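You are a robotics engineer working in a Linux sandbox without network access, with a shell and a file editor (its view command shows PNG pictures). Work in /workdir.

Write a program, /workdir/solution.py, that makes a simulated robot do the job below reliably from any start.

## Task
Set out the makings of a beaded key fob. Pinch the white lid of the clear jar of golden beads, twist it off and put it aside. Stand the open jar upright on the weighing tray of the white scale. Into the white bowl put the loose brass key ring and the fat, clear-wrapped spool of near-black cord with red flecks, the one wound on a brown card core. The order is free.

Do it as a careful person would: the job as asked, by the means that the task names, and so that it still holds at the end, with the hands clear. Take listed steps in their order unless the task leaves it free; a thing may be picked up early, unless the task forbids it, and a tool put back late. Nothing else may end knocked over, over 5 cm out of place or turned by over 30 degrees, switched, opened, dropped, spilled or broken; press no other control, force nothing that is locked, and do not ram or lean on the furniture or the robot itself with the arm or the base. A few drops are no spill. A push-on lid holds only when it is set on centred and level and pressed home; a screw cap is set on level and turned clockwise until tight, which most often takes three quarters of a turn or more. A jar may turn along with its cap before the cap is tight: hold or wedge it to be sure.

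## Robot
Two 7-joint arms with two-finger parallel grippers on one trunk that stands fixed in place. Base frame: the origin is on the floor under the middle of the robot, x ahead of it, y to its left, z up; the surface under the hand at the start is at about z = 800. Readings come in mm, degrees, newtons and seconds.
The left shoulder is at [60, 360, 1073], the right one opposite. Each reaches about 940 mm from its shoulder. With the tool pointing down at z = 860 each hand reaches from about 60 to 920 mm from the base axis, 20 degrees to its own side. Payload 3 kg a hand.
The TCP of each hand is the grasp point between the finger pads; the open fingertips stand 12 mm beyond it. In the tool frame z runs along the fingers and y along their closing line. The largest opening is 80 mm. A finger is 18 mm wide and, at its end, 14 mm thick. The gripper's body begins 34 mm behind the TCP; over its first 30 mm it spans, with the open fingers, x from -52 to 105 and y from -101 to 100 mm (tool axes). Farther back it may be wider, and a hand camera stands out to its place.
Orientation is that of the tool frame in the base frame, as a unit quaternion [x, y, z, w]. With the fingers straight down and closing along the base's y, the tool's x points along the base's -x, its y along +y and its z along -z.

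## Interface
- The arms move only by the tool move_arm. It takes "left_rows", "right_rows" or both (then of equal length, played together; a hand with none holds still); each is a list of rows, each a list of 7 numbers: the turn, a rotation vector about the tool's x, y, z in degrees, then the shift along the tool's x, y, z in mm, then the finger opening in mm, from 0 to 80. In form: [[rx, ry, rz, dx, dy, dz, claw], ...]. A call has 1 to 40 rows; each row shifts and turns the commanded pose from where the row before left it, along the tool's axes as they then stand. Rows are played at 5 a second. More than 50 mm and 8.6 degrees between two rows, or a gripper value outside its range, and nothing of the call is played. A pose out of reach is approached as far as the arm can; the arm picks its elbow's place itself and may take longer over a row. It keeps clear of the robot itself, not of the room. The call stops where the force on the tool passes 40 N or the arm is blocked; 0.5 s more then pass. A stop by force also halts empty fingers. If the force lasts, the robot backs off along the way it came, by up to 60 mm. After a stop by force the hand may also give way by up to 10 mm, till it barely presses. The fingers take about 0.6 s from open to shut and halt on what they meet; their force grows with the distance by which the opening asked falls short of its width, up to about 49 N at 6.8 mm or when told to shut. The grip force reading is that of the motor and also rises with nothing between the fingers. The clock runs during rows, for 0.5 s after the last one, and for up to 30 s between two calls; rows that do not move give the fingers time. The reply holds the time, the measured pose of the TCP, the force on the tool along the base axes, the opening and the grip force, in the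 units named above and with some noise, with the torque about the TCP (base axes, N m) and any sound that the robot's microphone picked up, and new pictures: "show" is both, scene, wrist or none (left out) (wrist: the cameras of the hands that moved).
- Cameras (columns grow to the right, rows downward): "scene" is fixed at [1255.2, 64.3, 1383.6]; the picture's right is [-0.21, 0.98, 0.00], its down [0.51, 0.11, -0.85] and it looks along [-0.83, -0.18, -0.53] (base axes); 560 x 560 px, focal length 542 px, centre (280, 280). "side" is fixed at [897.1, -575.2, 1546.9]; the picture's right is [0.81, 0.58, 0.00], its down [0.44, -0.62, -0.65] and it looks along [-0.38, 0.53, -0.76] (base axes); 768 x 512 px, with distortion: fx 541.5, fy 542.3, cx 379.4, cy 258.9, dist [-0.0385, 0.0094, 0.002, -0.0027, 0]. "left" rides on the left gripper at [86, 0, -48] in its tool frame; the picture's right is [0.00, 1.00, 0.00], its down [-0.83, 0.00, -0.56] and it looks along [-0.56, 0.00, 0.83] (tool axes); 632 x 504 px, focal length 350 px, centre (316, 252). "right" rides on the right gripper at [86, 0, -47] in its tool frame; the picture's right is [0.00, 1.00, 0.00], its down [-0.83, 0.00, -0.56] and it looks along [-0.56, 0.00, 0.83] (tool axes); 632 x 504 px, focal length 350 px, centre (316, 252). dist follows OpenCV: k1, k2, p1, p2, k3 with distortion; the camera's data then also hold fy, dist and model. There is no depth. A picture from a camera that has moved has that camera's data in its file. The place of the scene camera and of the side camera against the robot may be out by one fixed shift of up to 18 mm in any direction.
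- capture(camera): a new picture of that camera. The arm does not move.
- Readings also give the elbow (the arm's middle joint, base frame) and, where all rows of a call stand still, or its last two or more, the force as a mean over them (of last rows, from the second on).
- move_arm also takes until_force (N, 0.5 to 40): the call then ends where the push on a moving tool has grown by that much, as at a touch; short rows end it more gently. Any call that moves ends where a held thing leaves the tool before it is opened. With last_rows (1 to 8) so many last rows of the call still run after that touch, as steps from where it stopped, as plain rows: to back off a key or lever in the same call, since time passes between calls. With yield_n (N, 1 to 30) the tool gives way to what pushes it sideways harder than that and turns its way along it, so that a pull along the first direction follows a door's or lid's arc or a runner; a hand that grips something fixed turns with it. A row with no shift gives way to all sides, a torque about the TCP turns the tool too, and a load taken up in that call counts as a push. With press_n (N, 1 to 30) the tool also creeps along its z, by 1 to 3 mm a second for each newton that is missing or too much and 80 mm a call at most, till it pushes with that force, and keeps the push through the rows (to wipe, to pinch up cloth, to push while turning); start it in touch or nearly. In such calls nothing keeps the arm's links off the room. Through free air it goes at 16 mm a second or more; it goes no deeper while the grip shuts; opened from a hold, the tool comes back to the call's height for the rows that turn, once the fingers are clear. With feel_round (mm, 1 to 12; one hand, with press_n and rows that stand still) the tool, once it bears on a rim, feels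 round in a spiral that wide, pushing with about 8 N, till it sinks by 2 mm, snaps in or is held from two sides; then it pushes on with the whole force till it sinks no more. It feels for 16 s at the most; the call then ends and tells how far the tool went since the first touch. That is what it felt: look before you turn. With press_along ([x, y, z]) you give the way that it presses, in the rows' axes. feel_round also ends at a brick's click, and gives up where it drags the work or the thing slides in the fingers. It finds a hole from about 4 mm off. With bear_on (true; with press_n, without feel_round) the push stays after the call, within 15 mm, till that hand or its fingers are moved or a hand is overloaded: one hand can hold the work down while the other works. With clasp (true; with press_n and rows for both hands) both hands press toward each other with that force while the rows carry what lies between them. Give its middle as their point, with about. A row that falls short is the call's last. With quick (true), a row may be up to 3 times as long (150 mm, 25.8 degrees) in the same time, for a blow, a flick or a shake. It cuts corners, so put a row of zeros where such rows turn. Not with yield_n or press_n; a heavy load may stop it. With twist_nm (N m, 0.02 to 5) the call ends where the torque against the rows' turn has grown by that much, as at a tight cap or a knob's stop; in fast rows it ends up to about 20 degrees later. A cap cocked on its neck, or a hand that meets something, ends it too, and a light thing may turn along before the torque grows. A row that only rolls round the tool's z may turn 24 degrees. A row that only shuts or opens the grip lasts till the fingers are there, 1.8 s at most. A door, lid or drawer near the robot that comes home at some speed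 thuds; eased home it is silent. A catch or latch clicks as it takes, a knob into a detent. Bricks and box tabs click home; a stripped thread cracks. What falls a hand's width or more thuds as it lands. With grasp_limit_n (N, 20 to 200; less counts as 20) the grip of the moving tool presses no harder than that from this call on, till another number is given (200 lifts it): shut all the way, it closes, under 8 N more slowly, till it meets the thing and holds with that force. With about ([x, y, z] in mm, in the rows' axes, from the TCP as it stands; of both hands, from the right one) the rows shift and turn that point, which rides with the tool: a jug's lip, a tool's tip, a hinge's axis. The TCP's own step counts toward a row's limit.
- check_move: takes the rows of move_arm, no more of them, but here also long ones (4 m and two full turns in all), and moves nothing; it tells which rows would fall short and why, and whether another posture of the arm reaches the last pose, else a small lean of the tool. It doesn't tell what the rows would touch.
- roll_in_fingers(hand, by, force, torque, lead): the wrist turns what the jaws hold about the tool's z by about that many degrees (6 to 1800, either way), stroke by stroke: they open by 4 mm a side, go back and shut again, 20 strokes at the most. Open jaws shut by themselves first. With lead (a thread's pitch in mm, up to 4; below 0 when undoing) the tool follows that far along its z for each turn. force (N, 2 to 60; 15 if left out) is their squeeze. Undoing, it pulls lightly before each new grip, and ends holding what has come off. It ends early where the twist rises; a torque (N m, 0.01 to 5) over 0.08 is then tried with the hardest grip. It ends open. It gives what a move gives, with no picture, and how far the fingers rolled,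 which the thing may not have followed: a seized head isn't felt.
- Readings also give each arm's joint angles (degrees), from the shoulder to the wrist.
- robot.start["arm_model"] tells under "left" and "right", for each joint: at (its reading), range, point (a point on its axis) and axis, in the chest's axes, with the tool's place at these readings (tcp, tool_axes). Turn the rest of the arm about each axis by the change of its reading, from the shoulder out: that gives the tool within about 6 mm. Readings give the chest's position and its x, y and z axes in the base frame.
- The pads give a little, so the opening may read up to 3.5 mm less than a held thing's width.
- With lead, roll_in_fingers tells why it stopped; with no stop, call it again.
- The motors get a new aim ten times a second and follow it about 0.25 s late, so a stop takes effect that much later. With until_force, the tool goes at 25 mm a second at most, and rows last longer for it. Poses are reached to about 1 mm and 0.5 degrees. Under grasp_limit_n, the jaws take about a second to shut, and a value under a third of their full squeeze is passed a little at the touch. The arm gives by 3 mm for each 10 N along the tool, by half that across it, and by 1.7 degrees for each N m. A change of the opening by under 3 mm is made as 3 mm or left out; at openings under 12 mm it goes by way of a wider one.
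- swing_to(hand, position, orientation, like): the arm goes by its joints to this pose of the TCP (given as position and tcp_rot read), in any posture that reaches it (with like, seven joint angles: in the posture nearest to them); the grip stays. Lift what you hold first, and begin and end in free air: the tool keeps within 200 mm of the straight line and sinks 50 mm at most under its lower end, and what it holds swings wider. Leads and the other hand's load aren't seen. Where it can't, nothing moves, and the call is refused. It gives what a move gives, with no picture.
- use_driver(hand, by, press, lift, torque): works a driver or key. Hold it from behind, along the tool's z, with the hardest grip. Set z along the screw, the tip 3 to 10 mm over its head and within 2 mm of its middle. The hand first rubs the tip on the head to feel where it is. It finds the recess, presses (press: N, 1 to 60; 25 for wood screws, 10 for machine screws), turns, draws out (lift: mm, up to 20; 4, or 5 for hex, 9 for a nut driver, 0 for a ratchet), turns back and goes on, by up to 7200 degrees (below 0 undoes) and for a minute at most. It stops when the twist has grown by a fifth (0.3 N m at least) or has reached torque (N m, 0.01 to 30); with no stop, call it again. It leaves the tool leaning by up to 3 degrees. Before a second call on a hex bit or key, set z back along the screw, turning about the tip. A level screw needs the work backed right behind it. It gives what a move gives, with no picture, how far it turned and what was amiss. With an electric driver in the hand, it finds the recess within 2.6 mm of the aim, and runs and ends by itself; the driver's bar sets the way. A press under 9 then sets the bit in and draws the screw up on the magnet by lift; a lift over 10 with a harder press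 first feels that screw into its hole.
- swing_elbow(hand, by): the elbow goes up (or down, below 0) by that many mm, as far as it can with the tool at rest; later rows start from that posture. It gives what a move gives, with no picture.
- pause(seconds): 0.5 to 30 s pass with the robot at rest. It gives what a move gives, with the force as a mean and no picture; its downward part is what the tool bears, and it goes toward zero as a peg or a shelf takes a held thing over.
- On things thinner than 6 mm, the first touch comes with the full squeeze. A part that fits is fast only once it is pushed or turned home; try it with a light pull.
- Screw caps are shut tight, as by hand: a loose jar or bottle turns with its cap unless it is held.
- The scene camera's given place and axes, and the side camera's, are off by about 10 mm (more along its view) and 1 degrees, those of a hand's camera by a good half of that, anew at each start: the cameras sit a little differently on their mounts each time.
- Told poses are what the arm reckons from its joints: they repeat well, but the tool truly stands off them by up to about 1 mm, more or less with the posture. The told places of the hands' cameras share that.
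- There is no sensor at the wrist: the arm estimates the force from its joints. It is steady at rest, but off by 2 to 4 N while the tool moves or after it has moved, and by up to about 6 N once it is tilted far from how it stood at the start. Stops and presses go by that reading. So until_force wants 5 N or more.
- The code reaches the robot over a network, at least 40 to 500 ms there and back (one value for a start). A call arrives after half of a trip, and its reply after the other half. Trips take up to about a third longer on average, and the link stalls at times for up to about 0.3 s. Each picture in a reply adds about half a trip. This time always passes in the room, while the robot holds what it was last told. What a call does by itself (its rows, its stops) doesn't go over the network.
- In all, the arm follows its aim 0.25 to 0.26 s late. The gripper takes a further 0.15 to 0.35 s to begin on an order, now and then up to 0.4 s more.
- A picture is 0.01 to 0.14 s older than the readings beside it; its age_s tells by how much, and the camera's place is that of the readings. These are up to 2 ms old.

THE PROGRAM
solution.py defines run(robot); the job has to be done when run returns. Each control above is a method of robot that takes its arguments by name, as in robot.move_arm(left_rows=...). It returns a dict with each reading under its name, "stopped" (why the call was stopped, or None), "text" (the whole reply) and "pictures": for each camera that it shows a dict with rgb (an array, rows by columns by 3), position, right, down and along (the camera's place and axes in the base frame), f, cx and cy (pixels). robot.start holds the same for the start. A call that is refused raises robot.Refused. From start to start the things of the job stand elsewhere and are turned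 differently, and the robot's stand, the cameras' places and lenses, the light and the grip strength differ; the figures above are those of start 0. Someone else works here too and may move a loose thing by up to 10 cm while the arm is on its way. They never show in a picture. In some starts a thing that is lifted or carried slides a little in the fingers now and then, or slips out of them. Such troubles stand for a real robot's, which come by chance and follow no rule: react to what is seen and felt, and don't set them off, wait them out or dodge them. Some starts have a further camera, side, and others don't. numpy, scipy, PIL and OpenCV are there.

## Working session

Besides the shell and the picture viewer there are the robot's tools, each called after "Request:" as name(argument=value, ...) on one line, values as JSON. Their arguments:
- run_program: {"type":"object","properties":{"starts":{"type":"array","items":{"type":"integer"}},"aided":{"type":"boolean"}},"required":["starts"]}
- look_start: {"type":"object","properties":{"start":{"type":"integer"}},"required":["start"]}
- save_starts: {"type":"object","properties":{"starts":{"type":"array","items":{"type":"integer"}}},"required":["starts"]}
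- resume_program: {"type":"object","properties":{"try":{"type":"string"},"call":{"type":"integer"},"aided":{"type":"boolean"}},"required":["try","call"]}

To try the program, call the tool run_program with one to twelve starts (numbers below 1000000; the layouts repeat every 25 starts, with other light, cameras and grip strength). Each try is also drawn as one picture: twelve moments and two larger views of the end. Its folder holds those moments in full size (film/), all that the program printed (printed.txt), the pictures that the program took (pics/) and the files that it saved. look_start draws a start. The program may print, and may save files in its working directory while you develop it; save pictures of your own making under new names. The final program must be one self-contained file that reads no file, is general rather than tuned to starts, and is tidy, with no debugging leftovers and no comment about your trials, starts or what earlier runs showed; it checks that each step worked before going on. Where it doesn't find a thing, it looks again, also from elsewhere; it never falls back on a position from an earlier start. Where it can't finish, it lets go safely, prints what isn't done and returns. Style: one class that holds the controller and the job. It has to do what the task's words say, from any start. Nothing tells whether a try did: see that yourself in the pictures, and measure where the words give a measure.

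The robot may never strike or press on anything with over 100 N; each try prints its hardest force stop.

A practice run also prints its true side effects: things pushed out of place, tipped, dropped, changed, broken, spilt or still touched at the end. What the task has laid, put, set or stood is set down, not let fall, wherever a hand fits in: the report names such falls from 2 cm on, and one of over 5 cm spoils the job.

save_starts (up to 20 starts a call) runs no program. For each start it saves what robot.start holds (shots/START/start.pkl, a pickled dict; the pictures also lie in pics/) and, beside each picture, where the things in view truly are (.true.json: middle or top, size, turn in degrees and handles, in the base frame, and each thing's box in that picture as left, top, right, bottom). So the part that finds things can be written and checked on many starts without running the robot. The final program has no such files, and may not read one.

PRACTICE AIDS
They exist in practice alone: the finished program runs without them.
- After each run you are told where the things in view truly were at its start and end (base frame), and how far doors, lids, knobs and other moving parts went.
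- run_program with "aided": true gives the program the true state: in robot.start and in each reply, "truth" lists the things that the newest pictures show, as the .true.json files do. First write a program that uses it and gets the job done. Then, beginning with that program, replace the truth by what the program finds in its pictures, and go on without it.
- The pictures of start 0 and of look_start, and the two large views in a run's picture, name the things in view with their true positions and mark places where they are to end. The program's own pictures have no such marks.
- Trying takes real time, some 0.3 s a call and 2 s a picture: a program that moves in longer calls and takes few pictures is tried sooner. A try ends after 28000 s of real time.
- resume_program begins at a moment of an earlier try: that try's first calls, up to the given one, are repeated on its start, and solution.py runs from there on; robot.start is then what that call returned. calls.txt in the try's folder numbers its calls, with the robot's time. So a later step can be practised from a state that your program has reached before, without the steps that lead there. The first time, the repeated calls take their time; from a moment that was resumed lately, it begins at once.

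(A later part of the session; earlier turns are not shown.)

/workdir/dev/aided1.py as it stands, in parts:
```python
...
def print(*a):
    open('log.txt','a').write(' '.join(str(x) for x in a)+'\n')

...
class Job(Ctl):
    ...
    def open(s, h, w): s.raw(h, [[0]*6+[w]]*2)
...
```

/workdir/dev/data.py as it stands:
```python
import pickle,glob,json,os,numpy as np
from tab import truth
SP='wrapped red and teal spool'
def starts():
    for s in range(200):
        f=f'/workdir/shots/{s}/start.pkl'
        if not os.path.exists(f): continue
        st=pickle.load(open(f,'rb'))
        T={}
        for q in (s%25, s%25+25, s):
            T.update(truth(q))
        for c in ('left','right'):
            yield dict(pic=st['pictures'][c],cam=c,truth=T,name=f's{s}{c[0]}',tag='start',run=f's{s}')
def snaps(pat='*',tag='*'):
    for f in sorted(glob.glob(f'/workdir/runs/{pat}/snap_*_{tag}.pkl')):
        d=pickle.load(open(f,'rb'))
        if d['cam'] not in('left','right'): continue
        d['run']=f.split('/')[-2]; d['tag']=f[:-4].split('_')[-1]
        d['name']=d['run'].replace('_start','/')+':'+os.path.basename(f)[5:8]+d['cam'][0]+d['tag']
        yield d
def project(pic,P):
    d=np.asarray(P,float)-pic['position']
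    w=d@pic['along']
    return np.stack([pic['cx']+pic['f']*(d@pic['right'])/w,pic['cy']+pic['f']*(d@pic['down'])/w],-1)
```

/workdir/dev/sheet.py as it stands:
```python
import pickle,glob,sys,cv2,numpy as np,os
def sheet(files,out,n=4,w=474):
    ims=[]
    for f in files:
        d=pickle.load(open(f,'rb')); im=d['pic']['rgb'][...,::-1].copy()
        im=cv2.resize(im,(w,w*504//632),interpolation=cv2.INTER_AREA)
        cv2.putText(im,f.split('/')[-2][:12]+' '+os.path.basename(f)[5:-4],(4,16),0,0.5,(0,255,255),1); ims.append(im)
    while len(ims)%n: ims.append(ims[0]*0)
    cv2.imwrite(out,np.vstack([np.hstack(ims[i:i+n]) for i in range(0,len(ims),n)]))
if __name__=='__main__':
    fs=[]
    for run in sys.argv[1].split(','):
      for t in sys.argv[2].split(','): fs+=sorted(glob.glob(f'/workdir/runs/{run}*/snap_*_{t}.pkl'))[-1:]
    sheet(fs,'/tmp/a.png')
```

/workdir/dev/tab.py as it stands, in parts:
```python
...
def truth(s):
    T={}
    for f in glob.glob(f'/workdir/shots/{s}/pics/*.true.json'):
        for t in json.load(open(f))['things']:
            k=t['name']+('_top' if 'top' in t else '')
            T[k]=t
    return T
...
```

View /tmp/a.png

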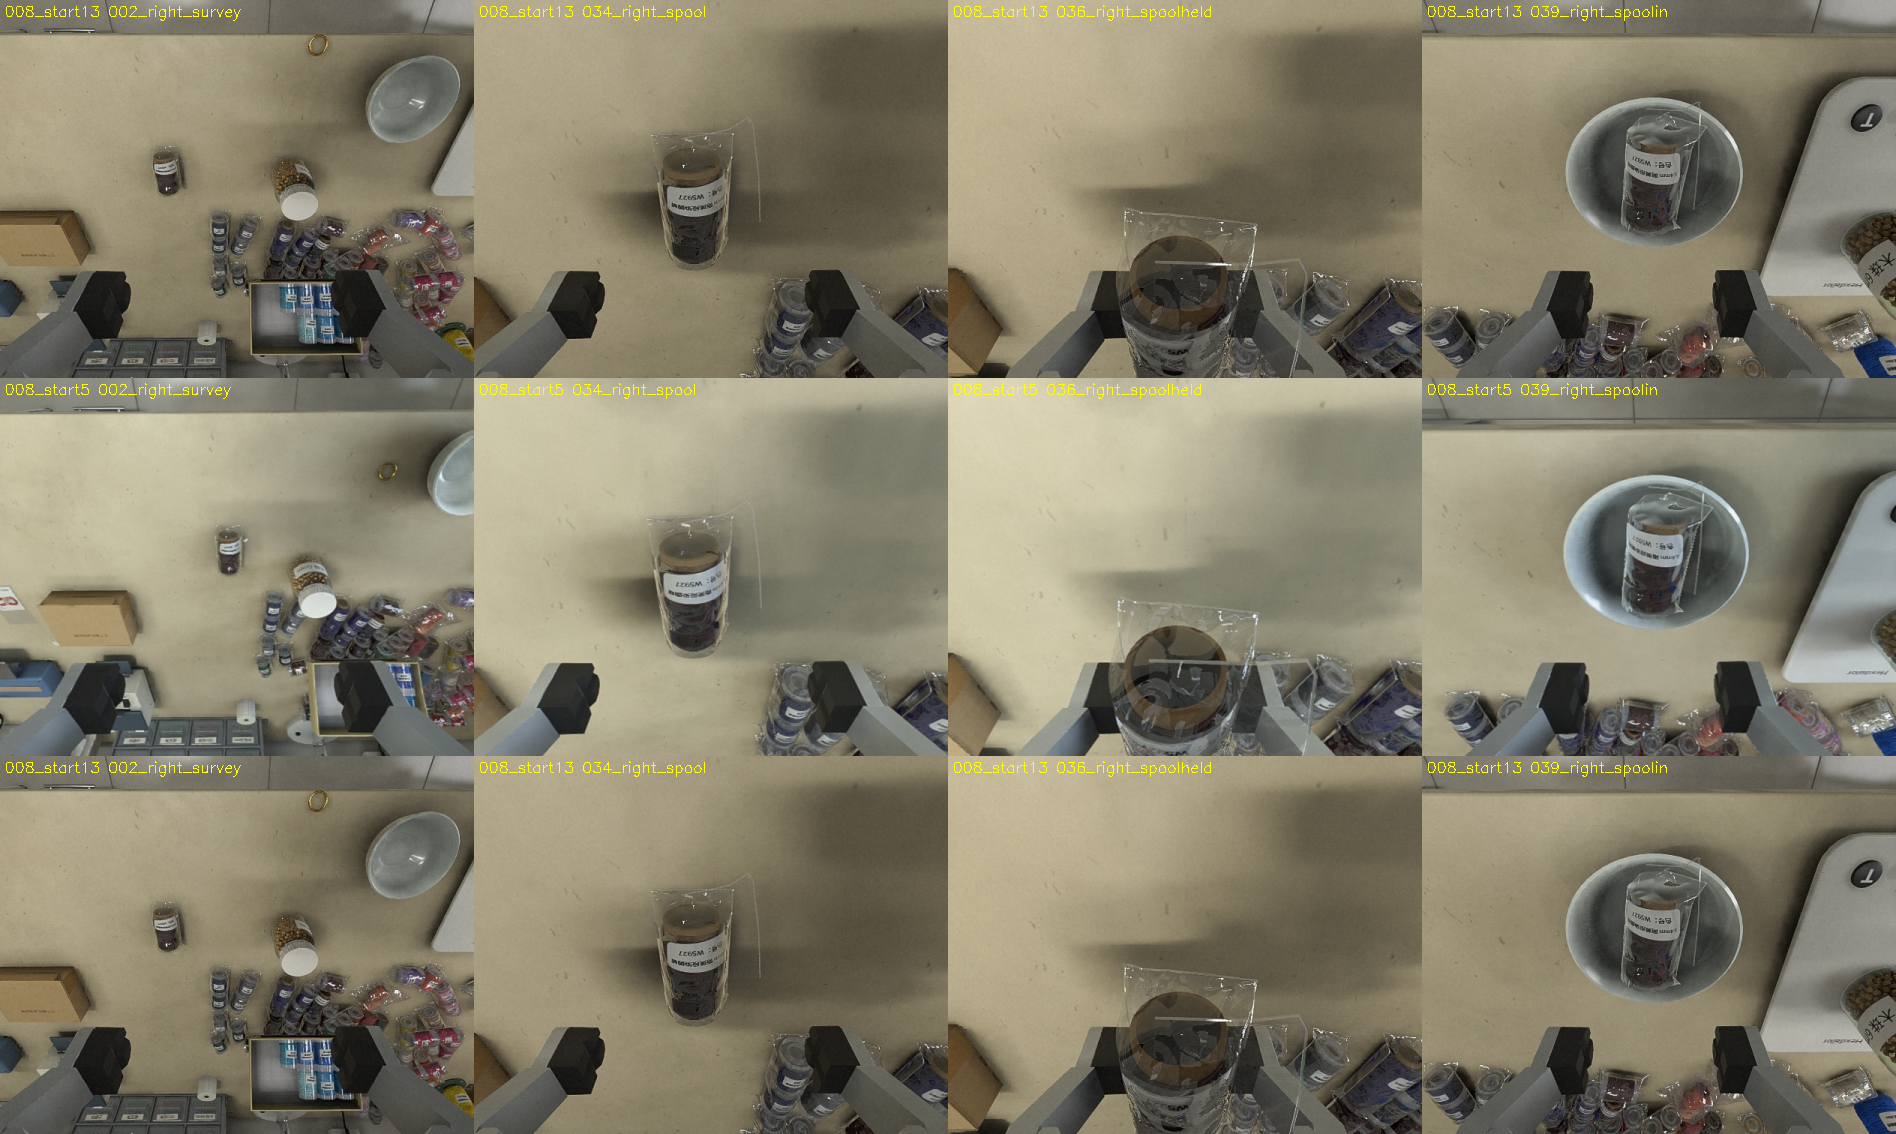

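View /workdir/start0/pics/000_scene.png

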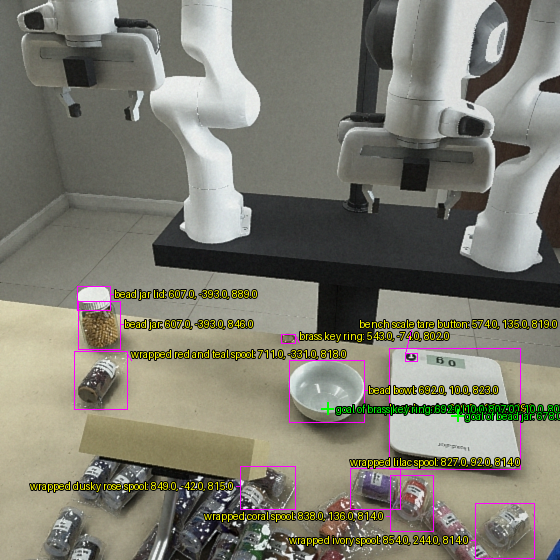

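```bash
cd /workdir; python3 - <<'E'
import pickle,glob,cv2,numpy as np
fs=['runs/008_start1/snap_034_right_spool.pkl','runs/008_start1/snap_033_right_spool.pkl','runs/008_start1/snap_002_right_survey.pkl']
fs+=sorted(glob.glob('runs/008_start6/snap_*right_final.pkl'))+sorted(glob.glob('runs/008_start8/snap_*right_final.pkl'))+sorted(glob.glob('runs/008_start8/snap_*spoolover.pkl'))[-1:]
ims=[pickle.load(open(f,'rb'))['pic']['rgb'][...,::-1] for f in fs]
cv2.imwrite('/tmp/a.png',np.vstack([np.hstack(ims[:3]),np.hstack(ims[3:6])]))
E
tail -25 runs/008_start8/log.txt | cut -c1-250; tail -32 runs/008_start8/calls.txt | cut -c1-150
```

```text
101.8 r go [575.  48. 940.] -> [576.4, 45.8, 940.8] [ 0.  -0.1  0. ] F [0.2, 0.7, 0.5] M [-0.28, -0.12, 0.04] o 79.9 0.1 
105.0 r go [574. -74. 940.] -> [573.4, -74.0, 939.1] [-0.2 -0.  89.5] F [-0.1, 1.2, 0.3] M [-0.32, -0.02, -0.03] o 79.9 0.1 
107.3 r go [574. -74. 865.] -> [573.0, -72.3, 864.2] [-0.   0.2 89.6] F [-1.8, 0.4, 0.7] M [-0.12, -0.41, -0.02] o 47.9 0.0 
108.5 r go [574. -74. 822.] -> [573.2, -73.5, 822.1] [-0.   0.2 89.6] F [0.3, -0.5, 0.5] M [-0.05, -0.19, -0.06] o 47.9 0.1 
110.4 r go [574. -74. 805.] -> [574.5, -74.1, 812.3] [-0.   0.2 89.6] F [0.6, -0.8, 0.7] M [0.02, 0.03, -0.04] o 47.9 0.1 stopped in row 6 (right hand): the force on the tool changed by as much as was asked; the commanded pose now lies on the row's l
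111.2 r raw -> [574.3, -74.1, 813.5] [-0.   0.2 89.6] F [1.0, -1.1, -0.3] M [0.1, 0.07, -0.04] o 47.9 0.0 
112.5 r raw -> [574.3, -74.1, 813.4] [-0.   0.2 89.6] F [1.0, -1.1, -0.2] M [0.1, 0.06, -0.05] o 24.0 47.6 
114.3 r go [574.3 -74.1 890. ] -> [574.9, -74.6, 890.3] [ 0.1  0.1 89.6] F [-0.5, -0.2, -0.1] M [-0.05, -0.13, 0.03] o 24.2 47.9 
117.4 r go [575.  48. 900.] -> [575.1, 48.0, 898.9] [0.1 0.3 0.3] F [0.3, -0.2, -0.4] M [-0.13, -0.11, -0.11] o 24.0 47.8 
118.7 r go [575.  48. 845.] -> [575.0, 48.0, 845.4] [ 0.1  0.3 -0.2] F [0.1, 0.3, 0.3] M [-0.1, -0.06, 0.08] o 24.0 47.5 
120.2 r go [575.  48. 826.] -> [575.3, 48.1, 826.3] [ 0.1  0.3 -0.2] F [-0.4, 0.5, 0.5] M [-0.11, -0.25, -0.06] o 24.0 48.5 
121.4 r raw -> [575.3, 48.1, 826.2] [ 0.1  0.3 -0.2] F [-0.4, 0.4, 0.5] M [-0.12, -0.24, -0.07] o 34.0 0.0 
122.5 r go [575.3  48.1 900. ] -> [575.2, 48.1, 900.0] [ 0.1  0.3 -0.2] F [-0.3, -0.1, -0.1] M [-0.16, -0.13, 0.17] o 34.0 0.0 
125.0 r go [ 711. -281.  960.] -> [711.1, -280.2, 960.3] [-0.1  0.   0.2] F [-0.6, 0.3, -0.1] M [-0.09, -0.29, -0.05] o 80.0 0.1 
126.2 r go [ 711. -281.  890.] -> [711.7, -281.1, 890.0] [-0.  -0.3  0.1] F [-0.2, -0.1, -0.5] M [0.01, -0.17, -0.07] o 80.0 0.0 
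127.9 r go [ 711. -281.  820.] -> [710.7, -280.4, 820.5] [ 0.1 -0.3  0.1] F [0.1, -0.3, 0.3] M [0.04, -0.12, -0.04] o 80.0 0.1 
129.7 r raw -> [709.9, -281.2, 820.2] [-0.  -0.3  0.1] F [0.3, -0.2, 0.0] M [0.01, -0.03, -0.07] o 36.1 48.1 
131.5 r go [ 709.9 -281.2  900. ] -> [710.4, -281.1, 899.9] [-0.  -0.2  0.1] F [-0.2, 0.3, -0.3] M [-0.07, -0.1, 0.05] o 36.1 48.2 
133.3 r go [575.  48. 915.] -> [625.1, -69.8, 909.8] [ 0.1 -0.2 -0. ] F [0.1, 0.6, -0.3] M [-0.11, -0.02, -0.06] o 0.0 36.7 stopped in row 6 (right hand): the held thing left the tool; the commanded pose is now the measured one
135.4 r go [575.  48. 860.] -> [574.8, 47.3, 859.7] [ 0.1 -0.3 -0.1] F [0.4, 0.7, 0.2] M [-0.31, -0.12, -0.07] o 0.0 36.9 
138.3 r go [575.  48. 820.] -> [575.3, 48.7, 822.6] [ 0.1 -0.2 -0. ] F [-0.2, 0.7, 0.4] M [-0.26, -0.14, -0.07] o 0.0 36.5 stopped in row 10 (right hand): the force on the tool changed by as much as was asked; the commanded pose now lies on the row's
139.5 r raw -> [575.3, 48.7, 822.6] [ 0.2 -0.2 -0. ] F [-0.1, 0.9, 0.1] M [-0.26, -0.13, -0.06] o 12.0 0.2 
141.1 r go [575.3  48.7 930. ] -> [575.1, 48.5, 929.9] [ 0.1 -0.2 -0. ] F [-0.2, 0.3, -0.2] M [-0.13, -0.31, 0.13] o 12.0 0.0 
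143.3 r go [ 540 -230 1130] -> [539.3, -230.1, 1130.2] [ 0.1 -0.1  0.2] F [-0.2, 0.6, -0.4] M [-0.06, -0.24, -0.11] o 80.0 0.1 
145.4 l go [ 540  220 1130] -> [540.1, 221.4, 1130.7] [ 0.1 -0.3 -0.1] F [-0.3, 1.5, 0.1] M [-0.31, 0.09, 0.03] o 80.0 0.1 
78 111.2 s move_arm
79 112.5 s move_arm
80 114.3 s move_arm
81 114.4 s capture
82 117.4 s move_arm
83 117.4 s capture
84 118.7 s move_arm
85 120.2 s move_arm
86 121.4 s move_arm
87 122.5 s move_arm
88 122.6 s capture
89 125.0 s move_arm
90 125.0 s capture
91 126.2 s move_arm
92 126.3 s capture
93 127.9 s move_arm
94 127.9 s capture
95 129.7 s move_arm
96 131.5 s move_arm
97 131.5 s capture
98 133.3 s move_arm
99 133.4 s capture
100 135.4 s move_arm
101 138.3 s move_arm
102 138.3 s capture
103 139.5 s move_arm
104 141.1 s move_arm
105 141.1 s capture
106 143.3 s move_arm
107 143.4 s capture
108 145.4 s move_arm
109 145.4 s capture
```

View /tmp/a.png

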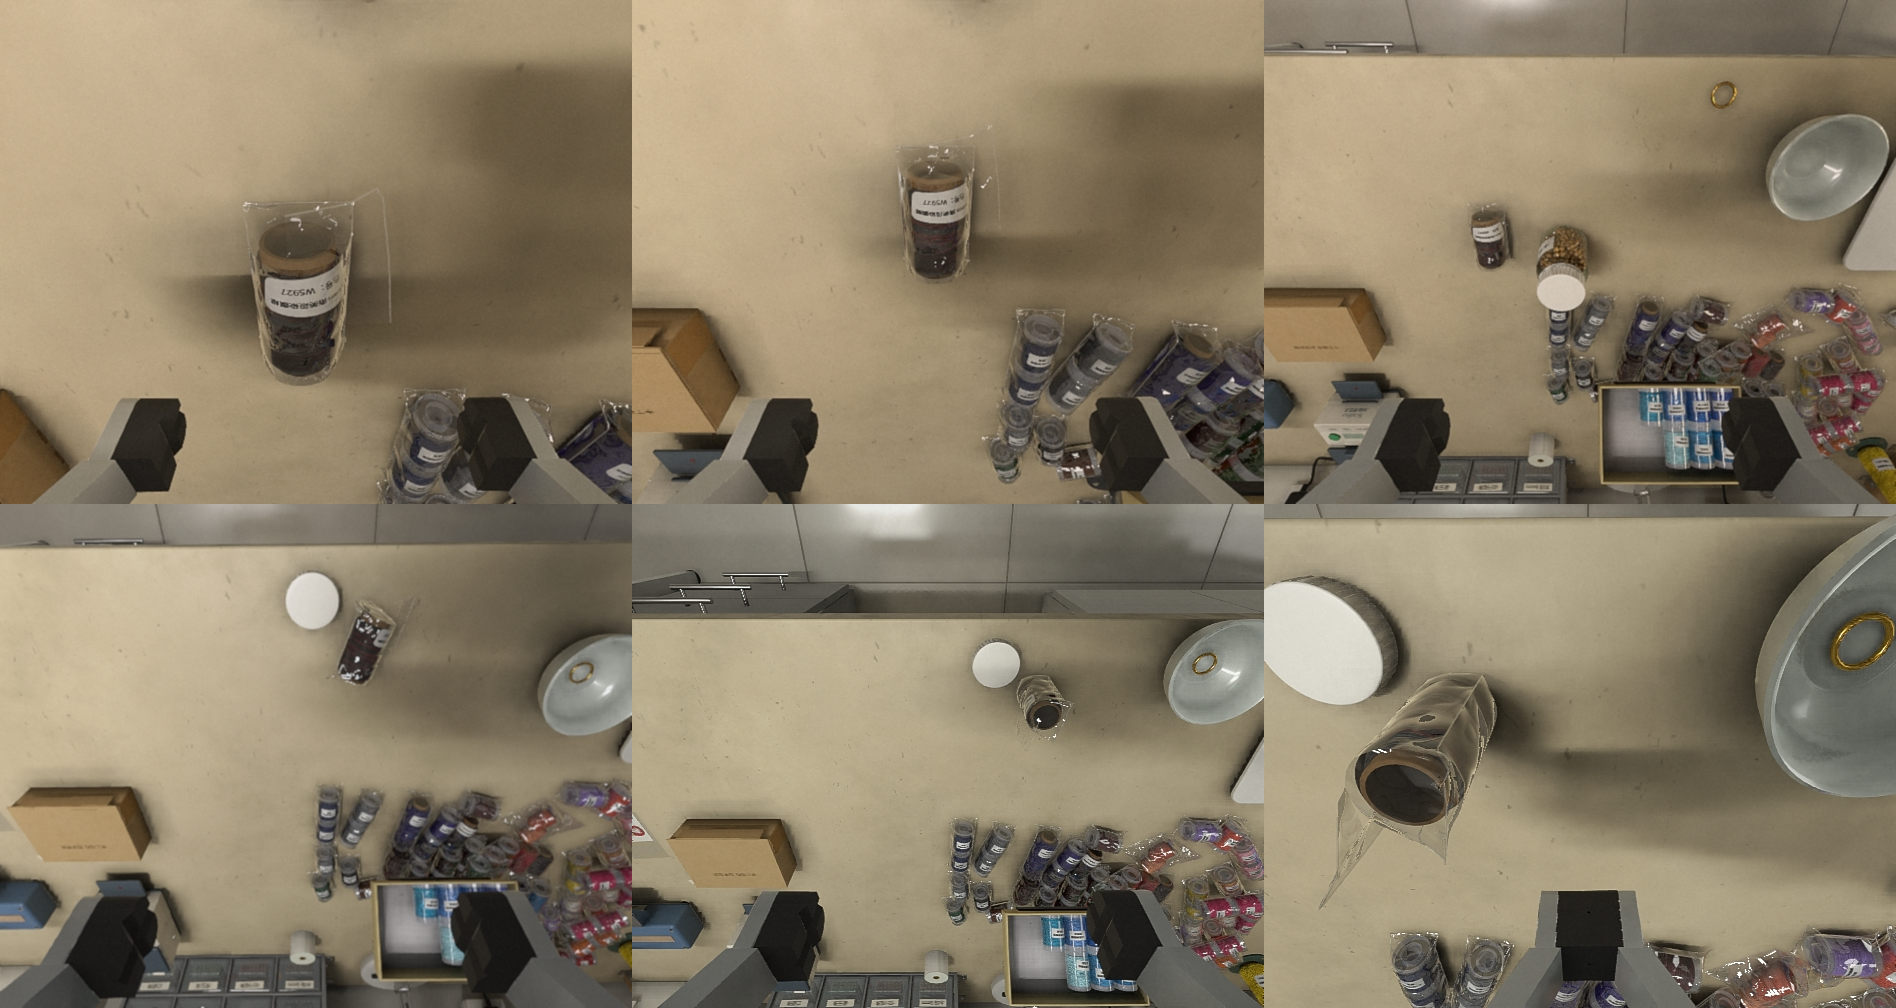

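```bash
cd /workdir/dev; time python3 e3.py; cat tab.py | head -30; python3 - <<'E'
from tab import truth
import numpy as np
for s in range(25):
    T=truth(s); T.update(truth(s+25)) if s+25<40 else None
    sc=np.array(T['bench scale']['centre'][:2])
    print(s, sc, *[ (k[:9], (np.array(T[k]['centre'][:2])-sc).astype(int).tolist()) for k in ('bead jar','bead bowl','brass key ring') if k in T], T['bench scale'].get('yaw'))
E
```

```text
scale 39 429 miss []
[[  0.81 162.   207.  ]
 [  0.81 162.   212.7 ]
 [  0.98 168.   219.  ]
 [  0.99 171.   225.  ]
 [  0.99 174.   225.  ]]
spool 58 970 miss []
[[ 0.81  0.35  0.05 -0.   -0.92  0.07  0.    0.86]
 [ 0.88  0.39  0.06  0.03 -0.88  0.08  0.    1.  ]
 [ 0.93  0.46  0.08  0.07 -0.8   0.13  0.    1.  ]
 [ 0.96  0.52  0.13  0.09 -0.74  0.17  0.01  1.  ]
 [ 1.    0.67  0.14  0.1  -0.7   0.22  0.05  1.  ]]
008/1:004rlid [ 0.81  0.51  0.07  0.07 -0.92  0.17  0.05  1.  ]
008/20:033rspool [ 0.84  0.51  0.08  0.06 -0.85  0.13  0.01  1.  ]
008/8:034rspool [ 0.88  0.36  0.11  0.   -0.74  0.1   0.    0.86]
s19r [ 0.88  0.39  0.06  0.07 -0.77  0.14  0.    1.  ]
008/13:034rspool [ 0.89  0.39  0.14 -0.   -0.71  0.08  0.    0.98]
008/5:004rlid [ 0.89  0.47  0.1   0.07 -0.89  0.09  0.    1.  ]
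neg
s4l [ 0.9   0.23  0.3  -0.01 -0.74  0.07  0.    0.92] [ 190. -338.]
s6r [ 0.88  0.43  0.09  0.1  -0.68  0.05  0.01  0.99] [ 178. -258.]
008/8:001lsurvey [ 0.88  0.21  0.27  0.01 -0.67  0.09  0.    0.9 ] [ 198. -326.]
008/8:002rsurvey [ 0.87  0.34  0.09  0.09 -0.66  0.06  0.01  0.98] [ 200. -250.]
008/13:005rlid [ 0.86  0.24  0.11  0.09 -0.68  0.04  0.01  0.98] [ 184. -256.]
008/20:018lscale [ 0.85  0.38  0.07  0.13 -0.68  0.07  0.    0.92] [ 170. -228.]
008/6:018lscale [ 0.85  0.52  0.08  0.09 -0.81  0.02  0.    0.96] [ 166. -236.]
s17l [ 0.85  0.26  0.09  0.12 -0.65  0.03  0.    0.96] [ 194. -246.]
s39r [ 0.85  0.27  0.09  0.06 -0.64  0.03  0.    1.  ] [ 194. -244.]
008/13:018lscale [ 0.84  0.37  0.07  0.11 -0.76  0.04  0.    0.93] [ 174. -234.]
008/5:018lscale [ 0.83  0.29  0.1   0.07 -0.67  0.    0.    0.93] [ 170. -226.]
008/1:018lscale [ 0.82  0.26  0.06  0.09 -0.66  0.03  0.    0.96] [ 172. -230.]
007/0:002rsurvey [ 0.82  0.31  0.08  0.13 -0.67  0.05  0.    1.  ] [ 198. -254.]
s19l [ 0.82  0.24  0.06  0.11 -0.64  0.07  0.02  0.96] [ 180. -248.]
import json,glob,pickle,sys,os
def truth(s):
    T={}
    for f in glob.glob(f'/workdir/shots/{s}/pics/*.true.json'):
        for t in json.load(open(f))['things']:
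            k=t['name']+('_top' if 'top' in t else '')
            T[k]=t
    return T
if __name__=='__main__':
  for s in range(40):
    T=truth(s)
    st=pickle.load(open(f'/workdir/shots/{s}/start.pkl','rb'))
    def g(n):
        t=T.get(n)
        if not t: return '--'
        return '(%4.0f %4.0f %3.0f y%4.0f)'%(*t.get('centre',t.get('top')),t['yaw'])
    print(s,'J',g('bead jar'),'S',g('wrapped red and teal spool'),'R',g('brass key ring'),'B',g('bead bowl'),'Sc',g('bench scale'),list(st['pictures']) [3:], st['left_position'],st['right_position'])
0 [660. 190.] ('bead jar', [-53, -583]) ('bead bowl', [32, -180]) ('brass key', [-117, -264]) -90.0
1 [610. 190.] ('bead jar', [80, -440]) ('bead bowl', [-34, -175]) ('brass key', [-97, -278]) -90.0
2 [710. 190.] ('bead jar', [-74, -551]) ('bead bowl', [-55, -172]) ('brass key', [-67, -282]) -90.0
3 [610. 190.] ('bead jar', [6, -424]) ('bead bowl', [-48, -190]) ('brass key', [-20, -301]) -90.0
4 [610. 190.] ('bead jar', [-6, -356]) ('bead bowl', [21, -186]) ('brass key', [0, -280]) -90.0
5 [610. 290.] ('bead jar', [105, -399]) ('bead bowl', [-66, -214]) ('brass key', [-58, -307]) -90.0
6 [610. 240.] ('bead jar', [-97, -299]) ('bead bowl', [-5, -176]) ('brass key', [23, -282]) -90.0
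7 [660. 240.] ('bead jar', [-92, -567]) ('bead bowl', [30, -179]) ('brass key', [11, -280]) -90.0
8 [660. 240.] ('bead jar', [37, -338]) ('bead bowl', [-85, -192]) ('brass key', [-86, -314]) -90.0
9 [710. 240.] ('bead jar', [-61, -481]) ('bead bowl', [-35, -209]) ('brass key', [-7, -304]) -90.0
10 [710. 290.] ('bead jar', [-97, -415]) ('bead bowl', [-83, -169]) ('brass key', [35, -279]) -90.0
11 [710. 240.] ('bead jar', [10, -439]) ('bead bowl', [-8, -168]) ('brass key', [31, -270]) -90.0
12 [660. 190.] ('bead jar', [-90, -394]) ('bead bowl', [42, -187]) ('brass key', [-52, -316]) -90.0
13 [610. 190.] ('bead jar', [70, -329]) ('bead bowl', [-57, -192]) ('brass key', [-118, -312]) -90.0
14 [660. 190.] ('bead jar', [-54, -602]) ('bead bowl', [-4, -185]) ('brass key', [-90, -297]) -90.0
15 [710. 240.] ('bead jar', [-74, -500]) ('bead bowl', [-65, -207]) ('brass key', [-92, -306]) -90.0
16 [710. 190.] ('bead jar', [-77, -448]) ('bead bowl', [-28, -211]) ('brass key', [1, -316]) -90.0
17 [610. 240.] ('bead jar', [80, -325]) ('bead bowl', [-43, -180]) ('brass key', [-5, -313]) -90.0
18 [710. 190.] ('bead jar', [3, -432]) ('bead bowl', [-58, -195]) ('brass key', [-99, -307]) -90.0
19 [660. 240.] ('bead jar', [-79, -371]) ('bead bowl', [-12, -176]) ('brass key', [-98, -280]) -90.0
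20 [610. 240.] ('bead jar', [117, -248]) ('bead bowl', [-16, -193]) ('brass key', [-83, -300]) -90.0
21 [660. 240.] ('bead jar', [-43, -453]) ('bead bowl', [-34, -167]) ('brass key', [-50, -288]) -90.0
22 [610. 240.] ('bead jar', [63, -284]) ('bead bowl', [38, -169]) ('brass key', [0, -314]) -90.0
23 [660. 240.] ('bead jar', [-82, -594]) ('bead bowl', [33, -163]) ('brass key', [6, -270]) -90.0
24 [660. 240.] ('bead jar', [-56, -509]) ('bead bowl', [12, -192]) ('brass key', [3, -271]) -90.0
real	0m26.518s
user	0m25.910s
sys	0m0.864s
```

```bash
cd /workdir/dev; python3 - <<'E'
import pickle,numpy as np
from tab import truth
L=[];R=[];Z=[]
for s in range(40):
    st=pickle.load(open(f'/workdir/shots/{s}/start.pkl','rb'))
    L.append(st['left_position']);R.append(st['right_position'])
    T=truth(s); Z.append([T[k]['centre'][2] if k in T else np.nan for k in ('bead jar','bead bowl','brass key ring','bench scale')])
print(np.min(L,0),np.max(L,0),np.min(R,0),np.max(R,0),np.nanmin(Z,0),np.nanmax(Z,0))
print(min(np.linalg.norm(np.subtract(a,b)) for a,b in zip(L,R)), set(tuple(pickle.load(open(f'/workdir/shots/{s}/start.pkl','rb'))['left_tcp_rot']) for s in range(40)))
E
python3 sheet.py 008_start13,008_start5,008_start20 lidoff2,liddown,onscale,spoolover
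```

```text
[ 333.2   33.1 1077.9] [ 665.7  276.9 1172.1] [ 444.3 -425.9 1070.5] [ 613.4 -168.3 1178.2] [846. 823. 802. 809.] [846. 823. 802. 809.]
326.8495372491753 {(0.0, 1.0, -0.001, 0.001), (0.0, 1.0, 0.001, 0.0), (0.002, 1.0, 0.001, -0.001), (0.002, 1.0, 0.001, 0.0), (0.0, 1.0, 0.0, -0.001), (0.001, 1.0, 0.0, 0.0), (0.0, 1.0, 0.0, 0.0), (0.001, 1.0, 0.0, 0.001), (0.002, 1.0, 0.0, -0.002), (-0.001, 1.0, 0.0, -0.001), (0.0, 1.0, 0.0, 0.001), (0.001, 1.0, 0.001, 0.0), (-0.001, 1.0, 0.001, 0.0), (0.001, 1.0, 0.0, -0.001)}
```

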